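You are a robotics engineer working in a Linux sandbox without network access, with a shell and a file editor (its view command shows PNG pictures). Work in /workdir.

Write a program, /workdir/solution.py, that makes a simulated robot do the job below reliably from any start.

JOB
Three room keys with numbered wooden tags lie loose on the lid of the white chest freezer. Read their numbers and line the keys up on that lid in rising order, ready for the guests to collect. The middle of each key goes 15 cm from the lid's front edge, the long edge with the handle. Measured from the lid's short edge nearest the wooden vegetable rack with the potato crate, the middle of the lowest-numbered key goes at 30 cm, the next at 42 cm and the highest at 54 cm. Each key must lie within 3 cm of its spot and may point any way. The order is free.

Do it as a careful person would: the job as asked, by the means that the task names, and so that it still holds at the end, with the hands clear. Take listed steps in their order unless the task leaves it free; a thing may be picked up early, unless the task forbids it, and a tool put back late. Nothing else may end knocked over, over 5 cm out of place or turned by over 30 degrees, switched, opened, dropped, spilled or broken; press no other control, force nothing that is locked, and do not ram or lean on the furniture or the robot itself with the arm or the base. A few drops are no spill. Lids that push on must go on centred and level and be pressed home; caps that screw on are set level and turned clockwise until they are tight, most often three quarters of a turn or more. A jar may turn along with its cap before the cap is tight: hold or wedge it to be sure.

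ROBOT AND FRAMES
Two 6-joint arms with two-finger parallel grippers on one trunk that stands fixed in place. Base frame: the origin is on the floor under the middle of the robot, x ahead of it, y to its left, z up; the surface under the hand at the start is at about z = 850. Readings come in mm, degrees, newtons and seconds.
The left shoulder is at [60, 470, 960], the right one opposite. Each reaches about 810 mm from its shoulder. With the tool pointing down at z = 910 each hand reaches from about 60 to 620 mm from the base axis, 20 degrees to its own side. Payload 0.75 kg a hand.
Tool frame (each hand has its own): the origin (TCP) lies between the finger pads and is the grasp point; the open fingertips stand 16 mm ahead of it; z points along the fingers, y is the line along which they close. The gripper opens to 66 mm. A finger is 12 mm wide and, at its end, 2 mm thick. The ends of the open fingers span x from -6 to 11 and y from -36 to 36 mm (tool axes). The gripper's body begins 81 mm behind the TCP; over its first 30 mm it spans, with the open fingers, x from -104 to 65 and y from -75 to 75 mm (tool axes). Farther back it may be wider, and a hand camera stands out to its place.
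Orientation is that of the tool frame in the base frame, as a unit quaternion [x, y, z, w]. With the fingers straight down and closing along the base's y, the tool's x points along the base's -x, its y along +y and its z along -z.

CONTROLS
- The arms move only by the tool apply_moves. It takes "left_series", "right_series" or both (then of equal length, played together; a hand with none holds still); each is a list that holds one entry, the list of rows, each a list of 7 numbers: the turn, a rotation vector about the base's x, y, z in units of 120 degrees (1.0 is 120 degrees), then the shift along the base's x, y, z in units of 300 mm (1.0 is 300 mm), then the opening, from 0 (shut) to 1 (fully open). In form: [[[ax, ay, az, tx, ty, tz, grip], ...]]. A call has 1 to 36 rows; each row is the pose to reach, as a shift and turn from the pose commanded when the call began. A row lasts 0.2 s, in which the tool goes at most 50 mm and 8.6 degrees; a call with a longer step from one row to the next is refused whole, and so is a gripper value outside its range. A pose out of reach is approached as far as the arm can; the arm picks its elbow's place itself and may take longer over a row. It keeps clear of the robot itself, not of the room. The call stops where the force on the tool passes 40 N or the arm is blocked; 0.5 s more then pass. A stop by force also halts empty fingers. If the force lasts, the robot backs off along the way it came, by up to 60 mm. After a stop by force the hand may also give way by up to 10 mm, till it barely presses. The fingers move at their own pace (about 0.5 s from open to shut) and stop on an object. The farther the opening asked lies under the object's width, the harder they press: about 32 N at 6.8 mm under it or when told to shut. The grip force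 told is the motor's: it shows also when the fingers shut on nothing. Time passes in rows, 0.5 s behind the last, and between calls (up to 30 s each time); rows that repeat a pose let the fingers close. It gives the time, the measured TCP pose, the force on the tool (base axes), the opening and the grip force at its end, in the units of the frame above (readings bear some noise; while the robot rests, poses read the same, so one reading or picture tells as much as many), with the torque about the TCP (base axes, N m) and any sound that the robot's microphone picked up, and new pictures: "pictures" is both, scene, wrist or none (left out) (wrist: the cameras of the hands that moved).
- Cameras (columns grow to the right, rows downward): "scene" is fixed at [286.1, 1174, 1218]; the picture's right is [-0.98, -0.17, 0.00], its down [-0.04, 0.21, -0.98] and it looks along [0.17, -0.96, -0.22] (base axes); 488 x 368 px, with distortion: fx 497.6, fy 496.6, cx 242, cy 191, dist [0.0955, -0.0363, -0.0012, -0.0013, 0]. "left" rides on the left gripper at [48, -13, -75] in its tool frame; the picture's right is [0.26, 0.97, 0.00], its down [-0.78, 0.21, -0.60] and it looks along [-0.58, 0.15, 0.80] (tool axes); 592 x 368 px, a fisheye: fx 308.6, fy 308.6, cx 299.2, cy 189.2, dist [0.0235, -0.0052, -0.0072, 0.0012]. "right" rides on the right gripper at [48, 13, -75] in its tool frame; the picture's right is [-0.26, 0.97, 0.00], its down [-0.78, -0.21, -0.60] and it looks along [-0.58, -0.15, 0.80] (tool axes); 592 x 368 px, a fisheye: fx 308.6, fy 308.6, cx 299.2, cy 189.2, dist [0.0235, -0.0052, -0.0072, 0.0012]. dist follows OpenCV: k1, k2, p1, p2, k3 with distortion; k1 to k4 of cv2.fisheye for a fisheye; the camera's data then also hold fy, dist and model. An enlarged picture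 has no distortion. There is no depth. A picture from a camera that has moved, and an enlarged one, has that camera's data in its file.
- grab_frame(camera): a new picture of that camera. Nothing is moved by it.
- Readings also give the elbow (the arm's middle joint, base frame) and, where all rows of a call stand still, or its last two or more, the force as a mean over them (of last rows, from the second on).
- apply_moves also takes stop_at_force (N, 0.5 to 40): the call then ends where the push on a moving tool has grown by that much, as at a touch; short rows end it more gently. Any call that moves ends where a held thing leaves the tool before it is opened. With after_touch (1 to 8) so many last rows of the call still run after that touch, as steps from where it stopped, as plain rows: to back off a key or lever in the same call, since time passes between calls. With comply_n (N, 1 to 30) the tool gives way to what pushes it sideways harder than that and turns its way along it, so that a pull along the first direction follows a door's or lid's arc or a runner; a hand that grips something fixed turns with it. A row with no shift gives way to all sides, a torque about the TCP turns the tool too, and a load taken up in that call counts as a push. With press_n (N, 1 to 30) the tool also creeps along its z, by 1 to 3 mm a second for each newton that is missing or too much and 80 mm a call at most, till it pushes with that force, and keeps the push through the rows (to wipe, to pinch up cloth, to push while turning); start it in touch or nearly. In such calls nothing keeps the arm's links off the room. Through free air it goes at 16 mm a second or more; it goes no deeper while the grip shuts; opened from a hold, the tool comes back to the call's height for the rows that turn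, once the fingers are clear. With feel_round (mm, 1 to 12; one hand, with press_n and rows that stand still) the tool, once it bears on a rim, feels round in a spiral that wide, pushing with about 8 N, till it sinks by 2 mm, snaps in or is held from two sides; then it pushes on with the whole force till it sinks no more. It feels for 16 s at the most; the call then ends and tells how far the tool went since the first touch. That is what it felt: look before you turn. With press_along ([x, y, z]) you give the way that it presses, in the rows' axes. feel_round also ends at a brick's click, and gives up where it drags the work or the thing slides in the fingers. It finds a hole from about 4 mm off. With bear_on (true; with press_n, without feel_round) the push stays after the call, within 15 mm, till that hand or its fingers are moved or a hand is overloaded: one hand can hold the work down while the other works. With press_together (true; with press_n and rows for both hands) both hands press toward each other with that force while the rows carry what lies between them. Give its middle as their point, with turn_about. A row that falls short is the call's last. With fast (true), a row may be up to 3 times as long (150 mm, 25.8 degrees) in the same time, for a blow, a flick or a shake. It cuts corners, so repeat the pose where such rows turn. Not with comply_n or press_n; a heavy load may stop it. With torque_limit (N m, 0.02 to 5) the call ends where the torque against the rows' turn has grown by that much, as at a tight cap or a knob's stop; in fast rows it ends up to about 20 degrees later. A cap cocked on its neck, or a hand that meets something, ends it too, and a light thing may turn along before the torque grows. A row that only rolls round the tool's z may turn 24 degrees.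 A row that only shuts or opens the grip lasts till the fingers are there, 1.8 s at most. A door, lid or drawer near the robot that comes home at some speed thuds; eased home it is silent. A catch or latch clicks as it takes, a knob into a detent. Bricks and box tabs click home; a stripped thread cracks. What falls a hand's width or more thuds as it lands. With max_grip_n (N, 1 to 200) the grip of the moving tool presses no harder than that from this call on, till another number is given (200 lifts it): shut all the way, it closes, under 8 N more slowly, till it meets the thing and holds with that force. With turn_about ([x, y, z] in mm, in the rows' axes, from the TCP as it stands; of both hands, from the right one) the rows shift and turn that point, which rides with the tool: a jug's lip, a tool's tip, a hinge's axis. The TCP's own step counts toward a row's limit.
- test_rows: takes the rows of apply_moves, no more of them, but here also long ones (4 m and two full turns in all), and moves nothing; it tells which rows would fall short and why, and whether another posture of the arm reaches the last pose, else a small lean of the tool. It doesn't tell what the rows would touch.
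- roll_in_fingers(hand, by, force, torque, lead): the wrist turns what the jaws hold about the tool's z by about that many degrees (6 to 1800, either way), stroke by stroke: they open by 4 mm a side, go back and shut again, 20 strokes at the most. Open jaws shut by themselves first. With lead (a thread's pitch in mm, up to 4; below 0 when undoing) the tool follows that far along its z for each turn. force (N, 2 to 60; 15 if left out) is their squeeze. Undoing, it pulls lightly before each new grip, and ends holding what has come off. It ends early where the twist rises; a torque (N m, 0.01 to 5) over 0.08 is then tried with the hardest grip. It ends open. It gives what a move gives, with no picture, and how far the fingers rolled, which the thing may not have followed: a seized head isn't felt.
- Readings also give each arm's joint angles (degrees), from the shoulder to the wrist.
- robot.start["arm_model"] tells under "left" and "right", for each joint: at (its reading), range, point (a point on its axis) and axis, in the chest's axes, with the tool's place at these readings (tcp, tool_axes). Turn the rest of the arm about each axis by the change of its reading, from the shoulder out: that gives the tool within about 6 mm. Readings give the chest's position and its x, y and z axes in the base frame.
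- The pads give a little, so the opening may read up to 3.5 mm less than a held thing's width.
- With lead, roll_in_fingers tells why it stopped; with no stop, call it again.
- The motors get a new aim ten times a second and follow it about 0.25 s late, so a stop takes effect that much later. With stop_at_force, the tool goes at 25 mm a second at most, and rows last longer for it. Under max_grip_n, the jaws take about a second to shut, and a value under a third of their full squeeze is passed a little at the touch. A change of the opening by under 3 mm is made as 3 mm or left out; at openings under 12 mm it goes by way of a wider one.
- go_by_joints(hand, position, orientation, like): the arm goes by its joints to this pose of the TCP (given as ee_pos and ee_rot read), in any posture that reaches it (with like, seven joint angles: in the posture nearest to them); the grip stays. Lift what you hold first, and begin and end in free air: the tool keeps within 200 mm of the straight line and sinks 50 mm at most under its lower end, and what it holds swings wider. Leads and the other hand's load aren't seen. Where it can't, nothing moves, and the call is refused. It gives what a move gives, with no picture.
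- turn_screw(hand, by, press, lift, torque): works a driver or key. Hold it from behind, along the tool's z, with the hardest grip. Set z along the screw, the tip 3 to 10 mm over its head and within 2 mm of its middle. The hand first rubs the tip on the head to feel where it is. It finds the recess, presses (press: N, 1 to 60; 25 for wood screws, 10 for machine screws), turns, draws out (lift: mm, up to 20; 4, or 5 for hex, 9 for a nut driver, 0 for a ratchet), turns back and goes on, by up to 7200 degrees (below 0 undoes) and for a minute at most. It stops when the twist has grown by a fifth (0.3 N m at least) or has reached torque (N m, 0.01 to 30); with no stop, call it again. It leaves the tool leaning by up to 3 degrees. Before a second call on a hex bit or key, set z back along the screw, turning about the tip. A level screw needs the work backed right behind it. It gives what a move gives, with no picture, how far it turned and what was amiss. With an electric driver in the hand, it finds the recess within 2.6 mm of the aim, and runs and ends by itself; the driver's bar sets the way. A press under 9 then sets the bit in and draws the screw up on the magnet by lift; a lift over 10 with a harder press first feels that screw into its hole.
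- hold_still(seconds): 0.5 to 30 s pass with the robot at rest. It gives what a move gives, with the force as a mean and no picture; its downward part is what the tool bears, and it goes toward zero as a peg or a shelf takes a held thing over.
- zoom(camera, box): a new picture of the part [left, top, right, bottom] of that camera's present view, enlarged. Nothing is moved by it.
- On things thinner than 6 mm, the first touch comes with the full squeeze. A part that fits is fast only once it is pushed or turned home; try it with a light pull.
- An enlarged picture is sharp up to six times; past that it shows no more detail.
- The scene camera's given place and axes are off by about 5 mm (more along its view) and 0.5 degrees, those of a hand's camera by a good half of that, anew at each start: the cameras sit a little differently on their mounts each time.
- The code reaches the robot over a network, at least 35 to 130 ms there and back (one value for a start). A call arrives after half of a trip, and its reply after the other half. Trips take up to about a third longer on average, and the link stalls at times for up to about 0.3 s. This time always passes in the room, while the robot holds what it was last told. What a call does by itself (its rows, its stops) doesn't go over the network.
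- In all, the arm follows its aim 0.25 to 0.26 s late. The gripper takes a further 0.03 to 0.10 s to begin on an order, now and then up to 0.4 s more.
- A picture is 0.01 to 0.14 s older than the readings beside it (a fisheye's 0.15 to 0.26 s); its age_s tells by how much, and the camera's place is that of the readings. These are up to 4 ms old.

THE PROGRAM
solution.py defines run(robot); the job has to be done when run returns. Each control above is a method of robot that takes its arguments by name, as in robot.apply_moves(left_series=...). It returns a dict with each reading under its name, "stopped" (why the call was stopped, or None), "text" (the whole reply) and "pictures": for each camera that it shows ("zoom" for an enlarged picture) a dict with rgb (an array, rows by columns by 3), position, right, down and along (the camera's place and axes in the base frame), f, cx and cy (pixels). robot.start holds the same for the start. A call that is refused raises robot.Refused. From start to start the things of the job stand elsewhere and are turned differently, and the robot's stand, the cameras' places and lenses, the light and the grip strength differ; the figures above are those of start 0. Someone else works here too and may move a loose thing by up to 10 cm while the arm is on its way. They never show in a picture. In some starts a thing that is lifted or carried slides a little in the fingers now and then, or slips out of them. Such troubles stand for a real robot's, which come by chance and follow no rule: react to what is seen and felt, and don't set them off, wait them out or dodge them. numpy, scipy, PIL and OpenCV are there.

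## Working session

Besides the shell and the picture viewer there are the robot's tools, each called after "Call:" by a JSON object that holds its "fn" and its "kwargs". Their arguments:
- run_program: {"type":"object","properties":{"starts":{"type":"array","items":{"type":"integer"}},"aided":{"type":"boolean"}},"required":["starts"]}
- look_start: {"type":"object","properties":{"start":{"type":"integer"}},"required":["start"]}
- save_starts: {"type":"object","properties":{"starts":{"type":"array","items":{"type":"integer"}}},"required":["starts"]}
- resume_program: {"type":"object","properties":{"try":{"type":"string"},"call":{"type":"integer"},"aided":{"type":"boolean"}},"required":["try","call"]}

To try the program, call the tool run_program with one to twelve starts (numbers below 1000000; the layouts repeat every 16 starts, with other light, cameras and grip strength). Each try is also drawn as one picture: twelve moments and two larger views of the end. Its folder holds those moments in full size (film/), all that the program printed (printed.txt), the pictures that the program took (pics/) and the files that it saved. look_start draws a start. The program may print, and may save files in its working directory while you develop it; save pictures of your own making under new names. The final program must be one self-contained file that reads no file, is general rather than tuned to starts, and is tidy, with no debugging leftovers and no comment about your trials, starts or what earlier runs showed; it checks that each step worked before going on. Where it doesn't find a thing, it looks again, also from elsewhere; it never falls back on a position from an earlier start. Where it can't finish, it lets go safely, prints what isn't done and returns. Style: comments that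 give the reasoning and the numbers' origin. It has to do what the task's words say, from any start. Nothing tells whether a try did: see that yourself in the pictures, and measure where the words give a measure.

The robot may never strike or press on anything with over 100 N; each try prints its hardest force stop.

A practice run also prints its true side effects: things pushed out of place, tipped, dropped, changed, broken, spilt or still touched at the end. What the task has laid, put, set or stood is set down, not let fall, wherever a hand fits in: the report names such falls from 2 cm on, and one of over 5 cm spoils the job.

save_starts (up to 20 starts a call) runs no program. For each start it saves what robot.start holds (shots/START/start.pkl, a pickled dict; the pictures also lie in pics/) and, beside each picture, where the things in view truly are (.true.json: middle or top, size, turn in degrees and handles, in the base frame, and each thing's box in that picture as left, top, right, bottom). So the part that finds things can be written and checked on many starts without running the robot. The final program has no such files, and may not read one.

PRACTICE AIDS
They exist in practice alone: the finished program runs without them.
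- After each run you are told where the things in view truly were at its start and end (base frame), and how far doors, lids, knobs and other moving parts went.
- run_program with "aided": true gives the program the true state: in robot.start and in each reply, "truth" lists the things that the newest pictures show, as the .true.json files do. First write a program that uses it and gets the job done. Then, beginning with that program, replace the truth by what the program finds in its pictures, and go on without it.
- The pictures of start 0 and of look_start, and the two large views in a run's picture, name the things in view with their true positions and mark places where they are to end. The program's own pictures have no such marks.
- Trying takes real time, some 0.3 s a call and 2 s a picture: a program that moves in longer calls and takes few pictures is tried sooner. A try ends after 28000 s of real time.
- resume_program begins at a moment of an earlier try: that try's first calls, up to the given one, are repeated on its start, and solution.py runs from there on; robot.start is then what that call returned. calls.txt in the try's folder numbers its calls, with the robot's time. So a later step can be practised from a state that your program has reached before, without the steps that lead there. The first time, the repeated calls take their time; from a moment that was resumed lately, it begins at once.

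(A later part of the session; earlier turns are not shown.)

View /workdir/runs/004_start0/film.png

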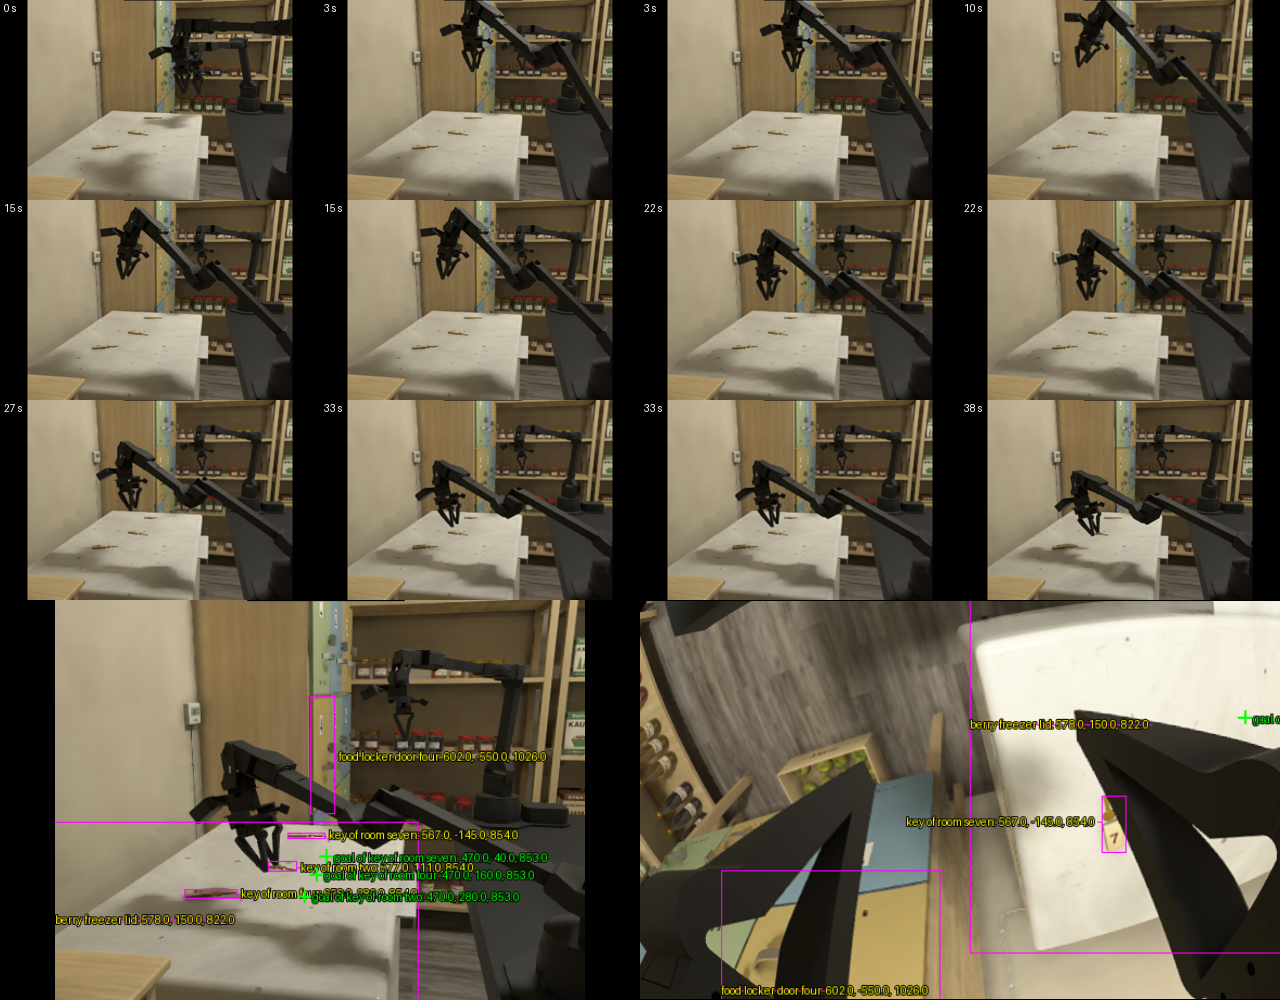

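```bash
cd /workdir; cat > dev/mont.py <<'E'
import sys,cv2,numpy as np
def montage(ims,out,cols=3,w=592,h=368):
    L=[]
    for im in ims:
        s=min(w/im.shape[1],h/im.shape[0]); im=cv2.resize(im,None,fx=s,fy=s,interpolation=cv2.INTER_AREA)
        if im.ndim==2: im=np.dstack([im]*3)
        p=np.zeros((h,w,3),np.uint8);p[:im.shape[0],:im.shape[1]]=im[:h,:w];L.append(p)
    while len(L)%cols:L.append(np.zeros((h,w,3),np.uint8))
    cv2.imwrite(out,np.vstack([np.hstack(L[i:i+cols]) for i in range(0,len(L),cols)]))
if __name__=='__main__':
    montage([cv2.imread(f) for f in sys.argv[2:]],sys.argv[1])
E
cd runs/004_start0/pics; python3 /workdir/dev/mont.py /workdir/dev/m.png 002_left.png 003_left.png 004_left.png 005_zoom.png 006_zoom.png 031_left.png; cat 004_left.json 005_zoom.json 006_zoom.json; python3 -c "
import cv2;print(cv2.imread('005_zoom.png').shape,cv2.imread('006_zoom.png').shape)"; cd ..; python3 -c "
import pickle
L=pickle.load(open('log.pkl','rb'))
for l in L:
    if l[0]=='zoom': print(l[4].keys(), l[4]['text'], l[4]['pictures'].keys())
print(L[1][4]['truth'])
"
```

```text
{"position": [431.2, 241.8, 1211.1], "right": [-0.2432, 0.9699, 0.0103], "down": [0.7931, 0.1926, 0.5778], "along": [0.5585, 0.1487, -0.8161], "f": 308.6, "cx": 299.2, "cy": 189.2, "fy": 308.6, "dist": [0.0235, -0.0052, -0.0072, 0.0012], "model": "fisheye", "age_s": 0.216}{"position": [431.2, 241.8, 1211.1], "right": [-0.2432, 0.9699, 0.0103], "down": [0.7931, 0.1926, 0.5778], "along": [0.5585, 0.1487, -0.8161], "f": 1720.9, "cx": 587.2, "cy": 636.0, "age_s": 0.209}{"position": [431.2, 241.9, 1211.1], "right": [-0.2432, 0.9699, 0.0103], "down": [0.7931, 0.1926, 0.5778], "along": [0.5585, 0.1487, -0.8161], "f": 1353.5, "cx": 1041.7, "cy": 501.7, "age_s": 0.225}(592, 592, 3) (592,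 592, 3)
dict_keys(['stopped', 'text', '5.58 times; it has an f, cx and cy of its own', 'truth', 'pictures']) 5.58 times; it has an f, cx and cy of its own dict_keys(['zoom'])
dict_keys(['stopped', 'text', '4.39 times; it has an f, cx and cy of its own', 'truth', 'pictures']) 4.39 times; it has an f, cx and cy of its own dict_keys(['zoom'])
[{'name': 'key of room two', 'centre': [577.0, 111.0, 854.0], 'size': [26.0, 92.0, 8.0], 'yaw': 75.0, 'tilt': 0, 'foot_top_z': [850.0, 858.0]}, {'name': 'berry freezer lid', 'centre': [578.0, 150.0, 822.0], 'handles': [[286.0, 150.0, 815.0]], 'moves': 'turns', 'axis': [0.0, 1.0, 0.0], 'pivot': [846.0, 150.0, 797.0], 'now': -0.0, 'shut_open': [0.0, 80.0]}, {'name': 'key of room four', 'centre': [658.0, 282.0, 854.0], 'size': [26.0, 92.0, 8.0], 'yaw': 110.0, 'tilt': 0, 'foot_top_z': [850.0, 858.0]}, {'name': 'key of room seven', 'centre': [567.0, -145.0, 854.0], 'size': [26.0, 92.0, 8.0], 'yaw': 100.0, 'tilt': 0, 'foot_top_z': [850.0, 858.0]}, {'name': 'food locker door four', 'centre': [602.0, -550.0, 1026.0], 'handles': [[568.0, -600.0, 970.0]], 'moves': 'turns', 'axis': [0.0, 0.0, -1.0], 'pivot': [597.0, -405.0, 850.0], 'now': 0.0, 'shut_open': [0.0, 100.0]}]
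```

View /workdir/dev/m.png

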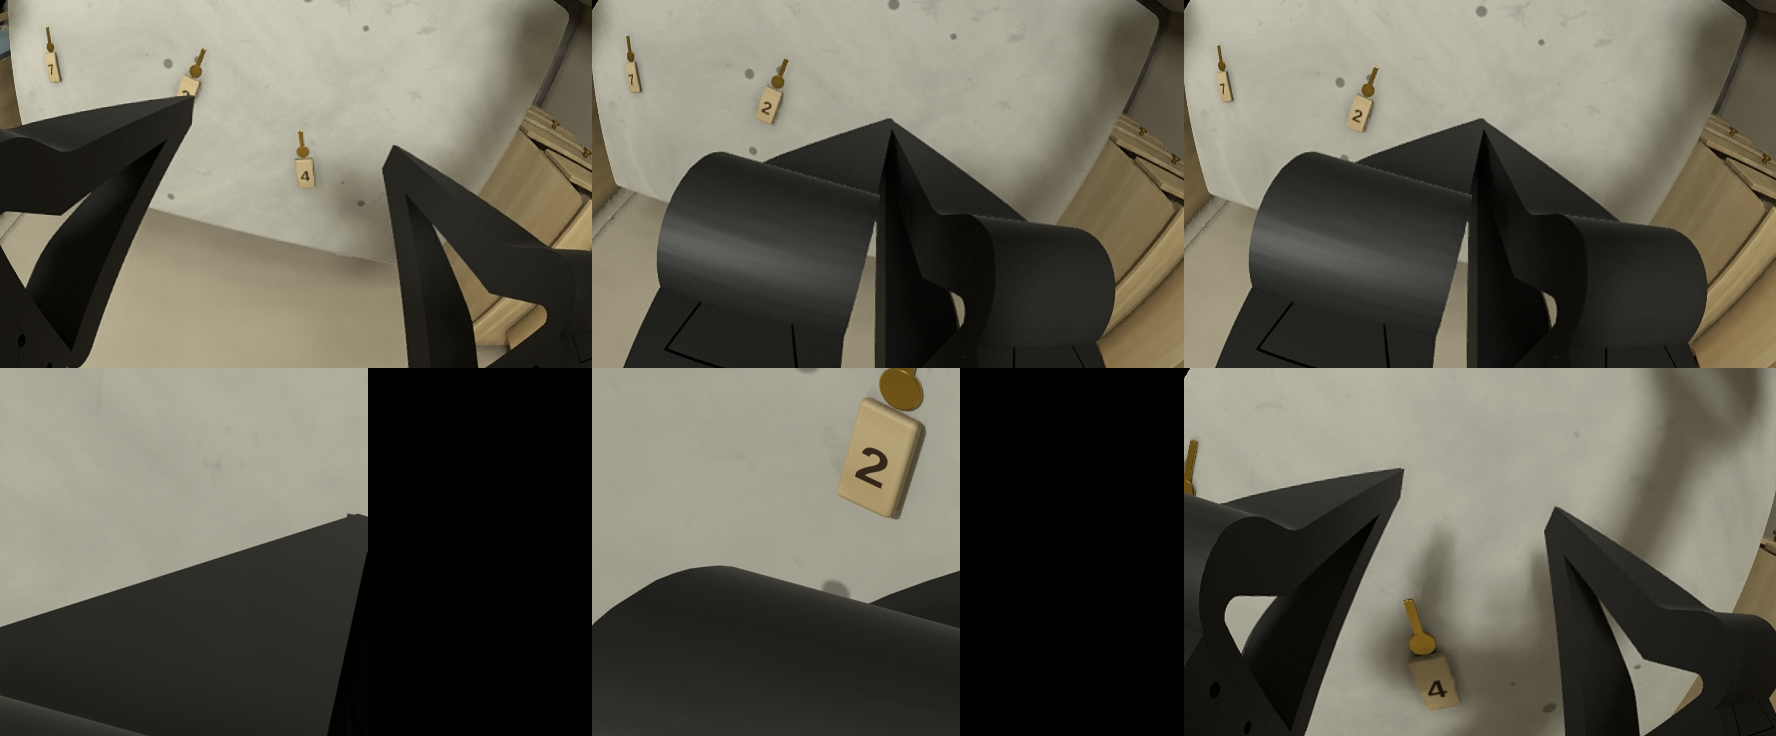

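```bash
cd /workdir; cat > solution.py <<'E'
import numpy as np, pickle
from scipy.spatial.transform import Rotation as Rot
LOG=[]
def tool_rot(yaw,tilt):
    return Rot.from_euler('z',yaw,degrees=True)*Rot.from_euler('y',180-tilt,degrees=True)
def joints(side,p,R):
    S=np.array([60,470 if side=='left' else -470,960.]);M=R.as_matrix()
    w=p-200*M[:,2]-S;d=np.linalg.norm(w);a,b=305.8,300.
    if d>a+b: return None
    bend=np.arccos((d*d-a*a-b*b)/(2*a*b));az=np.arctan2(w[1],w[0])
    up=np.arcsin(w[2]/d)+np.arctan2(b*np.sin(bend),a+b*np.cos(bend))
    F=Rot.from_euler('ZY',[az,np.pi/2-(up-bend)])
    e=(F.inv()*R).as_euler('ZYZ',degrees=True)
    return np.r_[np.degrees([az,np.pi/2-up,bend])+[0,-11.3,11.3],e]
class Arm:
    def __init__(s,robot,side):
        s.r=robot;s.side=side
        s.p=np.array(robot.start[side+'_ee_pos']);s.R=Rot.from_quat(robot.start[side+'_ee_rot']);s.g=1
    def go(s,p=None,R=None,g=None,step=30,hold=2,tag='',**kw):
        p=s.p if p is None else np.array(p,float);R=s.R if R is None else R; g=s.g if g is None else g
        j=joints(s.side,p,R)
        if j is None or j[2]<33 or j[1]>68 or j[4]>123: print('SKIP',p,j);return None
        d=p-s.p;w=(R*s.R.inv()).as_rotvec(degrees=True)
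        n=int(max(1,np.ceil(np.linalg.norm(d)/step),np.ceil(np.linalg.norm(w)/7)))
        rows=[[*(w*k/n/120),*(d*k/n/300),g] for k in list(range(1,n+1))+[n]*hold]
        o=s.r.apply_moves(**{s.side+'_series':[[[float(x) for x in r] for r in rows]]},**kw)
        m=np.array(o[s.side+'_ee_pos'])
        e=(Rot.from_quat(o[s.side+'_ee_rot'])*R.inv()).as_rotvec(degrees=True)
        print(tag,s.side,'t',o['time'],'cmd',p.round(0),'err',(m-p).round(1),e.round(1),'F',o.get(s.side+'_mean force',o[s.side+'_force']),'gap',o[s.side+'_finger_gap'],j.round(0),np.round(o[s.side+'_joint angles']) if tag=='s' else '',(o['stopped'] or '')[:70])
        if o['stopped']:
            if 'measured one' in o['stopped']: p=m;R=Rot.from_quat(o[s.side+'_ee_rot'])
            else: p=s.p+d*np.dot(m-s.p,d)/np.dot(d,d)
        s.p,s.R,s.g=p,R,g
        LOG.append((tag,s.side,p,R.as_quat(),o))
        return o
def touch(A,x,y,R):
    A.go([x,y,950],R,g=0.75,pictures='wrist',tag='h')
    A.go([x,y,900],pictures='wrist',tag='h')
    for z in range(888,845,-4):
        o=A.go([x,y,z],tag='d')
        if o is None or o[A.side+'_force'][2]>20 or o['stopped']:break
    A.go(tag='c',pictures='wrist')
    A.go([x,y,900],tag='h')
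    A.go([x,y,845],step=4,hold=0,stop_at_force=8,pictures='wrist',tag='touch')
    A.go(tag='still')
    A.go([x,y,950],tag='up',g=1)
def run(robot):
    L=Arm(robot,'left');R=Arm(robot,'right')
    for p,y,t in [([330,-130,1100],10,0),([380,-130,1100],15,-10),([400,-100,1050],0,-10),([330,-60,1150],15,10),([480,-100,1000],20,10),([560,-100,950],20,35),([620,-100,920],20,45),([470,40,920],50,30)]:
        R.go(p,tool_rot(y,t),pictures='wrist',tag='s')
    touch(R,470,-20,tool_rot(40,30))
    R.go([300,-300,1050],tool_rot(10,0))
    for p,y,t in [([400,300,1150],-15,0),([400,300,1120],-15,-15),([420,250,1080],-15,-15),([330,250,1200],-15,5),([330,150,1150],-15,0),([400,400,1150],-60,0),([450,400,1130],-90,0),([400,300,1130],60,0),([450,300,1000],0,10),([560,250,950],20,25),([620,250,920],20,45),([520,120,950],-15,25),([540,120,920],-15,45),([470,160,920],-35,10)]:
        L.go(p,tool_rot(y,t),pictures='wrist',tag='s')
    touch(L,470,280,tool_rot(-15,10))
    touch(L,700,200,tool_rot(-15,45))
    pickle.dump(LOG,open('log.pkl','wb'))
E
python3 -c "
from solution import *
print(joints('left',np.array([374.8, 276.4, 1080.9]),Rot.from_quat([0.0, 1.0, 0.003, -0.005])))
print(joints('right',np.array([339.8, -97.9, 1007.5]),Rot.from_quat([-0.001, 1.0, -0.006, -0.004])))
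print(joints('left',np.array([700,200,860.]),tool_rot(-15,45)))
"
```

```text
[-3.15873164e+01  2.48239944e+00  8.29498913e+01 -7.30197226e-03
  9.52358400e+01 -3.15879404e+01]
[ 5.30790825e+01  2.21451884e+01  6.93225904e+01 -4.73967852e-02
  8.93571780e+01  5.29653640e+01]
[-24.87453725  51.3709817   57.89198446  15.48522505  27.01247411
 -20.88182347]
```

Call:
{"fn": "run_program", "kwargs": {"starts": [0,16,32], "aided": true}}

```text
start 0: the program ran to its end; ended at 112 s after 73 calls; force stops 0; side effects: none; picture: runs/005_start0/film.png
truly, at the start (base frame, mm): key of room two middle [577.0, 111.0, 854.0], turned 75.0 degrees; berry freezer lid middle [578.0, 150.0, 822.0], turned to -0.0 degrees (shut 0.0, open 80.0); key of room four middle [658.0, 282.0, 854.0], turned 110.0 degrees; key of room seven middle [567.0, -145.0, 854.0], turned 100.0 degrees
truly, at the end (base frame, mm): key of room two middle [577.0, 111.0, 854.0], turned 75.0 degrees; berry freezer lid middle [578.0, 150.0, 822.0], turned to -0.0 degrees (shut 0.0, open 80.0); key of room four middle [658.0, 282.0, 854.0], turned 110.0 degrees; key of room seven middle [567.0, -145.0, 854.0], turned 100.0 degrees; food locker door four middle [602.0, -550.0, 1026.0], turned to 0.0 degrees (shut 0.0, open 100.0)
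truly, parts that move: berry freezer lid turns from 0 (shut) to 80 (open) degrees: -0 at the start, -0 to -0 on the way, -0 at the end; food locker door four turns from 0 (shut) to 100 (open) degrees: 0 at the start, 0 to 0 on the way, 0 at the end
, 10.09, -0.87] gap 50.0 [-25.  46.  51.  11.  39. -16.]  
h left t 92.6 cmd [700. 200. 900.] err [-3.   1.9  4.9] [-0.5 -0.2 -0.5] F [5.01, -2.15, 5.88] gap 50.0 [-25.  48.  56.  13.  32. -18.]  
d left t 93.8 cmd [700. 200. 888.] err [-3.2  1.8  4.9] [-0.3 -0.2 -0.4] F [5.36, -2.15, 5.94] gap 50.0 [-25.  49.  57.  14.  30. -19.]  
d left t 95.0 cmd [700. 200. 884.] err [-3.  2.  5.] [-0.3 -0.2 -0.4] F [5.19, -2.18, 6.07] gap 50.0 [-25.  49.  57.  14.  30. -19.]  
d left t 96.1 cmd [700. 200. 880.] err [-2.6  1.6  3.6] [-0.4 -0.2 -0.6] F [2.04, -1.12, 5.65] gap 50.0 [-25.  50.  57.  14.  29. -20.]  
d left t 97.3 cmd [700. 200. 876.] err [-2.2  1.4  4. ] [-0.3 -0.1 -0.4] F [2.11, -0.96, 5.5] gap 50.0 [-25.  50.  57.  15.  29. -20.]  
d left t 98.5 cmd [700. 200. 872.] err [-2.1  1.6  4. ] [-0.3 -0.1 -0.4] F [3.57, -1.69, 6.15] gap 50.0 [-25.  50.  57.  15.  28. -20.]  
d left t 99.6 cmd [700. 200. 868.] err [-1.7  1.6  2.9] [-0.4 -0.1 -0.3] F [4.45, -1.51, 5.75] gap 50.0 [-25.  51.  58.  15.  28. -20.]  
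d left t 100.8 cmd [700. 200. 864.] err [-1.5  1.7  4.2] [-0.4 -0.2 -0.3] F [5.18, -1.98, 5.56] gap 50.0 [-25.  51.  58.  15.  27. -21.]  
d left t 101.9 cmd [700. 200. 860.] err [-0.9  1.4  7.2] [-0.4 -0.4 -0.4] F [2.34, -1.0, 6.91] gap 50.0 [-25.  51.  58.  15.  27. -21.]  
d left t 103.1 cmd [700. 200. 856.] err [-0.1  1.  10.9] [-0.4 -0.9 -0.5] F [5.01, -2.35, 9.55] gap 50.0 [-25.  52.  58.  16.  27. -21.]  
d left t 104.2 cmd [700. 200. 852.] err [ 0.4  0.7 15. ] [-0.5 -1.2 -0.6] F [3.95, -1.86, 10.34] gap 50.0 [-25.  52.  58.  16.  26. -21.]  
d left t 105.4 cmd [700. 200. 848.] err [ 1.4  0.  18.8] [-0.6 -1.5 -0.6] F [2.37, -1.69, 12.52] gap 50.0 [-25.  52.  58.  16.  26. -22.]  
c left t 106.5 cmd [700. 200. 848.] err [ 1.4  0.  18.8] [-0.5 -1.5 -0.7] F [2.23, -1.56, 12.07] gap 50.0 [-25.  52.  58.  16.  26. -22.]  
h left t 107.9 cmd [700. 200. 900.] err [ -6.4   3.1 -32.6] [ 0.8  2.4 -0.6] F [-1.27, 0.34, -8.08] gap 50.0 [-25.  48.  56.  13.  32. -18.]  
touch left t 108.9 cmd [700. 200. 845.] err [-6.2  3.2 22.7] [ 0.9  2.4 -0.4] F [1.8, -1.3, -0.3] gap 50.0 [-25.  53.  58.  16.  25. -22.]  stopped in row 2 (left hand): the force on the tool changed by as much
still left t 110.0 cmd [700. 200. 868.] err [-6.2  3.2  0. ] [ 0.9  2.4 -0.4] F [2.04, -1.11, -0.02] gap 50.0 [-25.  51.  58.  15.  28. -20.]  
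up left t 111.6 cmd [700. 200. 950.] err [ -5.2   1.3 -22.8] [ 1.6  4.3 -0.5] F [-0.97, -0.29, -8.18] gap 65.9 [-25.  46.  51.  11.  39. -16.]

start 16: the program ran to its end; ended at 114 s after 73 calls; force stops 0; side effects: none; picture: runs/005_start16/film.png
truly, at the start (base frame, mm): key of room two middle [577.0, 111.0, 854.0], turned 75.0 degrees; berry freezer lid middle [578.0, 150.0, 822.0], turned to -0.0 degrees (shut 0.0, open 80.0); key of room four middle [658.0, 282.0, 854.0], turned 110.0 degrees; key of room seven middle [567.0, -145.0, 854.0], turned 100.0 degrees
truly, at the end (base frame, mm): key of room two middle [577.0, 111.0, 854.0], turned 75.0 degrees; berry freezer lid middle [578.0, 150.0, 822.0], turned to -0.0 degrees (shut 0.0, open 80.0); key of room four middle [658.0, 282.0, 854.0], turned 110.0 degrees; key of room seven middle [567.0, -145.0, 854.0], turned 100.0 degrees; food locker door four middle [602.0, -550.0, 1026.0], turned to 0.0 degrees (shut 0.0, open 100.0)
truly, parts that move: berry freezer lid turns from 0 (shut) to 80 (open) degrees: -0 at the start, -0 to -0 on the way, -0 at the end; food locker door four turns from 0 (shut) to 100 (open) degrees: 0 at the start, 0 to 0 on the way, 0 at the end
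9, 10.1, -1.01] gap 50.0 [-25.  46.  51.  11.  39. -16.]  
h left t 94.5 cmd [700. 200. 900.] err [-1.4 -0.4  3.8] [-0.3  0.2 -1. ] F [4.74, -2.33, 5.79] gap 50.0 [-25.  48.  56.  13.  32. -18.]  
d left t 95.7 cmd [700. 200. 888.] err [-1.7  0.   3.7] [-0.4  0.2 -0.8] F [5.14, -2.48, 5.79] gap 50.0 [-25.  49.  57.  14.  30. -19.]  
d left t 96.9 cmd [700. 200. 884.] err [-2.1  0.2  2.8] [-0.4  0.4 -0.9] F [2.11, -1.47, 5.62] gap 50.0 [-25.  49.  57.  14.  30. -19.]  
d left t 98.1 cmd [700. 200. 880.] err [-2.1  0.1  3. ] [-0.3  0.3 -0.9] F [3.85, -1.78, 5.78] gap 50.0 [-25.  50.  57.  14.  29. -20.]  
d left t 99.3 cmd [700. 200. 876.] err [-1.6  0.   3.3] [-0.4  0.2 -0.8] F [5.2, -2.36, 5.68] gap 50.0 [-25.  50.  57.  15.  29. -20.]  
d left t 100.5 cmd [700. 200. 872.] err [-1.4 -0.2  3.5] [-0.4  0.2 -0.8] F [5.42, -2.42, 5.89] gap 50.0 [-25.  50.  57.  15.  28. -20.]  
d left t 101.7 cmd [700. 200. 868.] err [-1.9  0.1  2.6] [-0.4  0.4 -0.9] F [1.99, -1.4, 5.7] gap 50.0 [-25.  51.  58.  15.  28. -20.]  
d left t 102.9 cmd [700. 200. 864.] err [-1.6  0.1  3.6] [-0.4  0.2 -0.8] F [4.63, -2.52, 6.05] gap 50.0 [-25.  51.  58.  15.  27. -21.]  
d left t 104.1 cmd [700. 200. 860.] err [-0.7 -0.3  7.3] [-0.5 -0.  -0.9] F [3.48, -1.88, 6.98] gap 50.0 [-25.  51.  58.  15.  27. -21.]  
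d left t 105.3 cmd [700. 200. 856.] err [ 0.1 -0.6 11. ] [-0.4 -0.5 -1. ] F [3.1, -1.46, 8.88] gap 50.0 [-25.  52.  58.  16.  27. -21.]  
d left t 106.5 cmd [700. 200. 852.] err [ 0.9 -1.  15.3] [-0.6 -1.  -1.1] F [4.99, -2.53, 10.95] gap 49.9 [-25.  52.  58.  16.  26. -21.]  
d left t 107.7 cmd [700. 200. 848.] err [ 1.8 -1.3 18.8] [-0.7 -1.3 -1.1] F [1.81, -1.44, 11.68] gap 49.9 [-25.  52.  58.  16.  26. -22.]  
c left t 108.9 cmd [700. 200. 848.] err [ 1.8 -1.3 18.8] [-0.7 -1.3 -1.1] F [-2.91, 1.65, 11.07] gap 49.9 [-25.  52.  58.  16.  26. -22.]  
h left t 110.3 cmd [700. 200. 900.] err [ -6.1   2.2 -32.7] [ 0.7  3.  -0.8] F [-1.55, 0.52, -7.6] gap 50.0 [-25.  48.  56.  13.  32. -18.]  
touch left t 111.5 cmd [700. 200. 845.] err [-5.8  2.1 22.8] [ 0.6  2.8 -0.7] F [0.8, -0.1, 0.4] gap 50.0 [-25.  53.  58.  16.  25. -22.]  stopped in row 3 (left hand): the force on the tool changed by as much
still left t 112.7 cmd [700. 200. 868.] err [-5.8  2.1  0. ] [ 0.6  2.8 -0.7] F [-0.99, 0.62, -0.56] gap 50.0 [-25.  51.  58.  15.  28. -20.]  
up left t 114.3 cmd [700. 200. 950.] err [ -6.5   1.2 -24.2] [ 1.4  4.6 -0.7] F [-1.54, 0.21, -8.45] gap 66.0 [-25.  46.  51.  11.  39. -16.]

start 32: the program ran to its end; ended at 111 s after 72 calls; force stops 0; side effects: none; picture: runs/005_start32/film.png
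truly, at the start (base frame, mm): key of room two middle [577.0, 111.0, 854.0], turned 75.0 degrees; berry freezer lid middle [578.0, 150.0, 822.0], turned to -0.0 degrees (shut 0.0, open 80.0); key of room four middle [658.0, 282.0, 854.0], turned 110.0 degrees; key of room seven middle [567.0, -145.0, 854.0], turned 100.0 degrees
truly, at the end (base frame, mm): key of room two middle [577.0, 111.0, 854.0], turned 75.0 degrees; berry freezer lid middle [578.0, 150.0, 822.0], turned to -0.0 degrees (shut 0.0, open 80.0); key of room four middle [658.0, 282.0, 854.0], turned 110.0 degrees; key of room seven middle [567.0, -145.0, 854.0], turned 100.0 degrees; food locker door four middle [602.0, -551.0, 1026.0], turned to 0.0 degrees (shut 0.0, open 100.0)
truly, parts that move: berry freezer lid turns from 0 (shut) to 80 (open) degrees: -0 at the start, -0 to -0 on the way, -0 at the end; food locker door four turns from 0 (shut) to 100 (open) degrees: 0 at the start, 0 to 0 on the way, 0 at the end
.5, 10.32, -0.82] gap 49.9 [-25.  46.  51.  11.  39. -16.]  
h left t 91.6 cmd [700. 200. 900.] err [-2.3  1.1  3.1] [-0.5  0.2 -0.6] F [4.77, -2.47, 5.9] gap 49.9 [-25.  48.  56.  13.  32. -18.]  
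d left t 92.8 cmd [700. 200. 888.] err [-2.1  1.3  2.6] [-0.5  0.2 -0.5] F [4.79, -1.79, 5.85] gap 49.9 [-25.  49.  57.  14.  30. -19.]  
d left t 94.0 cmd [700. 200. 884.] err [-2.2  1.5  2.8] [-0.6  0.2 -0.4] F [5.05, -2.47, 5.85] gap 49.9 [-25.  49.  57.  14.  30. -19.]  
d left t 95.2 cmd [700. 200. 880.] err [-2.3  1.5  2. ] [-0.6  0.2 -0.4] F [4.38, -2.25, 5.65] gap 49.9 [-25.  50.  57.  14.  29. -20.]  
d left t 96.3 cmd [700. 200. 876.] err [-2.5  1.9  0.8] [-0.4  0.3 -0.5] F [4.86, -2.4, 5.55] gap 49.9 [-25.  50.  57.  15.  29. -20.]  
d left t 97.5 cmd [700. 200. 872.] err [-2.   1.6  3.1] [-0.4  0.2 -0.5] F [5.16, -2.49, 6.04] gap 49.9 [-25.  50.  57.  15.  28. -20.]  
d left t 98.7 cmd [700. 200. 868.] err [-1.7  1.4  3. ] [-0.5  0.2 -0.6] F [4.63, -2.31, 6.01] gap 49.9 [-25.  51.  58.  15.  28. -20.]  
d left t 99.8 cmd [700. 200. 864.] err [-2.   1.7  3.4] [-0.5  0.1 -0.6] F [0.76, -0.12, 6.1] gap 49.9 [-25.  51.  58.  15.  27. -21.]  
d left t 101.0 cmd [700. 200. 860.] err [-1.4  1.2  7.4] [-0.5 -0.3 -0.6] F [3.09, -1.32, 8.07] gap 49.9 [-25.  51.  58.  15.  27. -21.]  
d left t 102.2 cmd [700. 200. 856.] err [-0.7  1.  11.2] [-0.5 -0.7 -0.7] F [1.14, -0.9, 10.13] gap 49.9 [-25.  52.  58.  16.  27. -21.]  
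d left t 103.4 cmd [700. 200. 852.] err [ 0.2  0.6 15.1] [-0.8 -1.  -0.8] F [2.26, -1.61, 11.68] gap 49.9 [-25.  52.  58.  16.  26. -21.]  
d left t 104.6 cmd [700. 200. 848.] err [ 0.6  0.5 19. ] [-0.8 -1.4 -0.8] F [4.27, -2.54, 12.83] gap 49.9 [-25.  52.  58.  16.  26. -22.]  
c left t 105.7 cmd [700. 200. 848.] err [ 0.6  0.5 19. ] [-0.8 -1.4 -0.8] F [4.32, -2.48, 12.91] gap 49.9 [-25.  52.  58.  16.  26. -22.]  
h left t 107.1 cmd [700. 200. 900.] err [ -7.4   3.7 -32.4] [ 0.7  2.9 -0.4] F [-2.95, 0.93, -7.91] gap 49.9 [-25.  48.  56.  13.  32. -18.]  
touch left t 108.2 cmd [700. 200. 845.] err [-6.8  3.8 23.1] [ 0.7  2.6 -0.5] F [8.4, -3.2, 0.6] gap 49.9 [-25.  53.  58.  16.  25. -22.]  stopped in row 2 (left hand): the force on the tool changed by as much
still left t 109.4 cmd [700. 200. 868.] err [-6.8  3.9  0. ] [ 0.7  2.6 -0.5] F [8.43, -3.49, 0.89] gap 49.9 [-25.  51.  58.  15.  28. -20.]  
up left t 111.0 cmd [700. 200. 950.] err [ -7.2   3.3 -24.7] [ 1.5  4.5 -0.6] F [-1.5, -0.09, -8.43] gap 66.0 [-25.  46.  51.  11.  39. -16.]
```

```bash
cd /workdir/runs/005_start0; head -56 printed.txt | cut -c1-210; python3 - <<'E'
import pickle,sys
sys.path.insert(0,'/workdir/dev')
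from mont import montage
import cv2
L=pickle.load(open('log.pkl','rb'))
ims=[]
for t,s,p,q,o in L:
    if t=='s':
        im=o['pictures'][s]['rgb'][...,::-1].copy();cv2.putText(im,f'{s} {p}',(5,360),0,0.7,(0,0,255),2);ims.append(im)
montage(ims,'/workdir/dev/m.png',4,444,276)
E
```

```text
s right t 1.8 cmd [ 330. -130. 1100.] err [  2.    4.1 -12.8] [-1.4  1.3 -0.1] F [-0.61, 0.33, -8.96] gap 65.9 [ 52.  16.  60.  -0. 103.  42.] [ 52.  18.   0.  60.   0. 104.  42.] 
SKIP [ 380. -130. 1100.] [ 44.62830983  36.88195671  26.78762084   6.00797729 124.89625108
  32.69847002]
SKIP [ 400. -100. 1050.] [ 44.63613035  42.06966385  27.54370045   7.89262813 117.31528152
  47.83765971]
SKIP [ 330.  -60. 1150.] [ 59.47454531  36.80067921  15.67220345  -8.0842255  120.10690629
  39.96072369]
s right t 4.1 cmd [ 480. -100. 1000.] err [-2.3 -2.1  2.7] [0.3 0.6 0. ] F [-19.78, -17.75, -7.82] gap 65.9 [43. 37. 46. -4. 87. 23.] [42. 37.  0. 46. -3. 88. 22.] 
s right t 5.9 cmd [ 560. -100.  950.] err [ -2.    2.1 -15.8] [-0.7  1.9  0.6] F [17.94, 15.49, 0.53] gap 65.9 [ 40.  34.  67. -16.  46.  28.] [ 40.  36.   0.  66. -14.  47.  26.] 
s right t 7.5 cmd [ 620. -100.  920.] err [-4.9 -0.5 -1.7] [0.1 0.6 0.8] F [-15.72, -12.07, 1.43] gap 65.9 [ 37.  42.  63. -22.  33.  31.] [ 37.  41.   0.  65. -21.  32.  30.] 
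s right t 9.8 cmd [470.  40. 920.] err [-3.2 -1.8 -0.3] [0.5 0.9 0.5] F [-18.43, -22.05, -2.85] gap 65.9 [51. 46. 51. -1. 54.  2.] [51. 45.  0. 52.  0. 53.  1.] 
h right t 11.4 cmd [470. -20. 950.] err [ -1.2  -0.5 -20.3] [-1.   2.   0.6] F [17.91, 20.49, 0.45] gap 50.0 [49. 33. 67. -6. 50. 12.]  
h right t 12.8 cmd [470. -20. 900.] err [-1.  -0.2  6.2] [0.9 0.3 0.7] F [3.55, 4.41, 5.88] gap 50.0 [49. 36. 72. -7. 42. 13.]  
d right t 14.0 cmd [470. -20. 888.] err [-1.6 -0.8  6.6] [0.9 0.3 0.7] F [3.09, 3.79, 6.13] gap 50.0 [49. 37. 73. -7. 41. 13.]  
d right t 15.2 cmd [470. -20. 884.] err [-1.5 -0.7  5.9] [0.9 0.3 0.7] F [2.92, 3.6, 6.49] gap 50.0 [49. 37. 73. -7. 40. 13.]  
d right t 16.4 cmd [470. -20. 880.] err [-1.5 -1.1  6.1] [0.9 0.3 0.6] F [3.1, 3.58, 6.39] gap 50.0 [49. 37. 74. -7. 39. 14.]  
d right t 17.5 cmd [470. -20. 876.] err [-1.3 -0.6  6.4] [0.9 0.3 0.6] F [3.06, 3.62, 5.76] gap 50.0 [49. 38. 74. -7. 39. 14.]  
d right t 18.7 cmd [470. -20. 872.] err [-1.4 -0.8  7.1] [0.9 0.3 0.6] F [3.34, 3.72, 6.38] gap 50.0 [49. 38. 74. -7. 38. 14.]  
d right t 19.8 cmd [470. -20. 868.] err [-1.6 -1.2  6.7] [0.9 0.3 0.6] F [3.0, 3.34, 6.19] gap 50.0 [49. 38. 74. -7. 38. 14.]  
d right t 21.0 cmd [470. -20. 864.] err [-1.4 -0.4  7.2] [0.9 0.3 0.6] F [2.79, 3.61, 6.43] gap 50.0 [49. 39. 75. -8. 37. 14.]  
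d right t 22.1 cmd [470. -20. 860.] err [-0.8 -0.1 11.1] [ 1.2 -0.1  0.4] F [3.34, 4.19, 10.85] gap 50.0 [49. 39. 75. -8. 37. 14.]  
d right t 23.3 cmd [470. -20. 856.] err [-0.2  0.8 14.9] [ 1.6 -0.2  0.4] F [2.14, 3.18, 13.09] gap 50.0 [49. 39. 75. -8. 36. 14.]  
d right t 24.4 cmd [470. -20. 852.] err [ 0.5  1.3 19. ] [ 1.8 -0.6  0.4] F [1.66, 2.23, 15.6] gap 50.0 [49. 40. 75. -8. 36. 14.]  
d right t 25.6 cmd [470. -20. 848.] err [ 1.4  2.2 23. ] [ 2.1 -0.8  0.5] F [-0.64, 0.28, 16.58] gap 50.0 [49. 40. 75. -8. 35. 14.]  
c right t 26.8 cmd [470. -20. 848.] err [ 1.4  2.2 22.9] [ 2.1 -0.8  0.5] F [-0.52, 0.5, 17.14] gap 50.0 [49. 40. 75. -8. 35. 14.]  
h right t 28.1 cmd [470. -20. 900.] err [ -6.1  -6.4 -25.8] [-1.5  2.2  0.5] F [-0.91, -1.9, -8.74] gap 50.0 [49. 36. 72. -7. 42. 13.]  
touch right t 30.2 cmd [470. -20. 845.] err [-1.9 -0.4 32.6] [0.5 0.8 0.7] F [-0.9, -0.3, -0.3] gap 50.0 [49. 40. 76. -8. 35. 15.]  stopped in row 8 (right hand): the force on the tool changed by as muc
still right t 31.4 cmd [470. -20. 878.] err [-2.9 -2.4 -1. ] [-0.1  1.1  0.7] F [-5.3, -6.34, -2.11] gap 50.0 [49. 38. 74. -7. 39. 14.]  
up right t 33.0 cmd [470. -20. 950.] err [ -2.7  -2.7 -18.1] [-1.3  2.3  0.2] F [-1.44, -1.55, -8.77] gap 65.9 [49. 33. 67. -6. 50. 12.]  
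 right t 36.3 cmd [ 300. -300. 1050.] err [2.1 2.8 8.4] [0.3 0.1 0.3] F [11.42, 8.71, 4.44] gap 65.9 [ 35. -12. 105.  -0.  87.  25.]  
s left t 37.9 cmd [ 400.  300. 1150.] err [-0.8  0.9  1.6] [-0.4 -0.2 -0.1] F [-14.75, 6.74, -12.9] gap 65.9 [-27.   7.  63.   0. 109. -12.] [ 26.   7.   0.  63.   0. 109.  11.] 
s left t 39.5 cmd [ 400.  300. 1120.] err [-1.7 -0.3  2.5] [-0.3 -0.4 -0.2] F [-17.91, 8.36, -13.61] gap 65.9 [-25.  16.  58.  -3. 121. -11.] [ 25.  16.   0.  58.   3. 121.  11.] 
s left t 41.0 cmd [ 420.  250. 1080.] err [-1.7  1.5  1.6] [-0.3  0.2  0.2] F [-18.37, 11.19, -9.91] gap 65.9 [-30.  25.  53.  -4. 117. -16.] [ 29.  24.   0.  54.   5. 117.  16.] 
s left t 43.0 cmd [ 330.  250. 1200.] err [ 5.3 -6.7 -9.1] [ 0.8  1.4 -0. ] F [1.22, -0.22, -8.18] gap 65.9 [-40.   1.  60.   2. 114. -24.] [ 40.   4.   0.  60.  -2. 114.  24.] 
s left t 44.8 cmd [ 330.  150. 1150.] err [-0.2  1.3  2. ] [-0.1 -0.2  0.1] F [-12.53, 15.58, -14.41] gap 65.9 [-50.  17.  50.   0. 114. -35.] [ 50.  16.   0.  50.   0. 114.  35.] 
s left t 47.5 cmd [ 400.  400. 1150.] err [ 3.3 -1.8 -4.5] [-0.6  1.5  0.3] F [15.22, -3.78, 8.51] gap 65.9 [-12.   0.  72.  -0. 108.  48.] [ 11.   2.   0.  71.   1. 108. -48.] 
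s left t 49.5 cmd [ 450.  400. 1130.] err [-3.2  0.8  1. ] [-0.7  1.7 -0.2] F [-16.92, 2.31, -10.79] gap 65.9 [-10.   9.  64.  -0. 106.  80.] [ 10.  10.   0.  64.   1. 108. -80.] 
s left t 54.9 cmd [ 400.  300. 1130.] err [ 4.2 -0.8 -6.8] [ 1.2  0.9 -0.1] F [7.52, -3.07, -0.15] gap 65.9 [-27.   6.  69.   0. 105. -87.] [ 27.   8.   0.  68.  -1. 106.  86.] 
s left t 57.6 cmd [ 450.  300. 1000.] err [ 0.  -0.5  4.9] [-0.4 -0.6 -0.3] F [3.55, -2.65, 6.73] gap 65.9 [-26.   7.  93.   5.  71. -27.] [26.  7.  0. 92. -4. 71. 26.] 
s left t 59.6 cmd [560. 250. 950.] err [-2.7  2.  -1.2] [ 0.3  0.4 -0.3] F [-15.8, 9.42, -1.42] gap 65.9 [-31.  28.  74.  22.  63. -58.] [ 30.  28.   0.  75. -21.  63.  57.] 
s left t 61.2 cmd [620. 250. 920.] err [0.3 0.5 3.8] [ 0.1 -0.5 -0.2] F [3.4, -1.9, 5.74] gap 65.9 [-32.  36.  75.  48.  49. -78.] [ 32.  36.   0.  75. -48.  49.  78.] 
s left t 63.3 cmd [520. 120. 950.] err [ -1.9   3.1 -19. ] [ 0.9  1.3 -0.1] F [-4.35, 4.29, -7.59] gap 65.9 [-41.  31.  70.  13.  57. -31.] [ 41.  32.   0.  71. -12.  56.  30.] 
s left t 64.9 cmd [540. 120. 920.] err [ -2.3   3.4 -19.4] [ 1.2  1.5 -0. ] F [14.22, -13.14, -3.7] gap 65.9 [-42.  29.  88.  43.  29. -59.] [ 42.  30.   0.  88. -42.  29.  59.] 
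s left t 67.1 cmd [470. 160. 920.] err [-4.   2.  -9.1] [ 0.2  1.2 -0.1] F [-7.52, 5.45, -5.26] gap 65.9 [-37.  27.  79.   0.  64.  -2.] [37. 28.  0. 80.  0. 64.  2.] 
h left t 69.0 cmd [470. 280. 950.] err [ -2.1   0.1 -11.2] [ 0.   1.2 -0.5] F [16.52, -8.32, -0.61] gap 50.0 [-26.  14.  93.   2.  63. -11.]  
h left t 70.4 cmd [470. 280. 900.] err [-1.8  0.   7.1] [-0.8 -0.4 -0.4] F [2.34, -1.87, 6.51] gap 50.0 [-26.  18.  98.   2.  54. -12.]  
d left t 71.5 cmd [470. 280. 888.] err [-1.8  0.1  6.1] [-0.8 -0.3 -0.3] F [2.73, -1.2, 6.31] gap 50.0 [-26.  19.  99.   2.  52. -12.]  
d left t 72.7 cmd [470. 280. 884.] err [-1.7 -0.2  6.2] [-0.9 -0.3 -0.3] F [2.84, -1.47, 6.66] gap 50.0 [-26.  19. 100.   2.  52. -12.]  
d left t 73.9 cmd [470. 280. 880.] err [-1.5 -0.2  6.3] [-0.9 -0.3 -0.3] F [2.88, -1.43, 6.53] gap 50.0 [-26.  19. 100.   2.  51. -12.]  
d left t 75.0 cmd [470. 280. 876.] err [-1.  -0.4  5.8] [-0.9 -0.3 -0.3] F [2.59, -1.53, 6.43] gap 50.0 [-26.  20. 100.   2.  50. -12.]  
d left t 76.2 cmd [470. 280. 872.] err [-0.8 -0.4  5.5] [-0.9 -0.3 -0.3] F [2.76, -1.47, 6.21] gap 50.0 [-26.  20. 100.   2.  50. -12.]  
d left t 77.3 cmd [470. 280. 868.] err [-1.5 -0.2  5. ] [-0.9 -0.3 -0.2] F [3.13, -1.05, 6.58] gap 50.0 [-26.  20. 101.   2.  49. -12.]  
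d left t 78.5 cmd [470. 280. 864.] err [-1.8  0.   6.3] [-0.9 -0.4 -0.2] F [3.13, -1.24, 6.87] gap 50.0 [-26.  21. 101.   2.  48. -12.]  
d left t 79.6 cmd [470. 280. 860.] err [-1.1 -0.2  7.5] [-0.9 -0.5 -0.1] F [2.29, -1.45, 11.66] gap 50.0 [-26.  21. 101.   2.  48. -12.]  
d left t 80.8 cmd [470. 280. 856.] err [-0.8 -0.1 11.3] [-1.1 -0.6  0.1] F [2.56, -1.83, 19.26] gap 50.0 [-26.  22. 101.   3.  47. -12.]  
d left t 82.0 cmd [470. 280. 852.] err [-0.6 -0.1 15.3] [-1.1 -0.8  0.4] F [-1.16, -0.29, 24.0] gap 50.0 [-26.  22. 102.   3.  46. -12.]  
```

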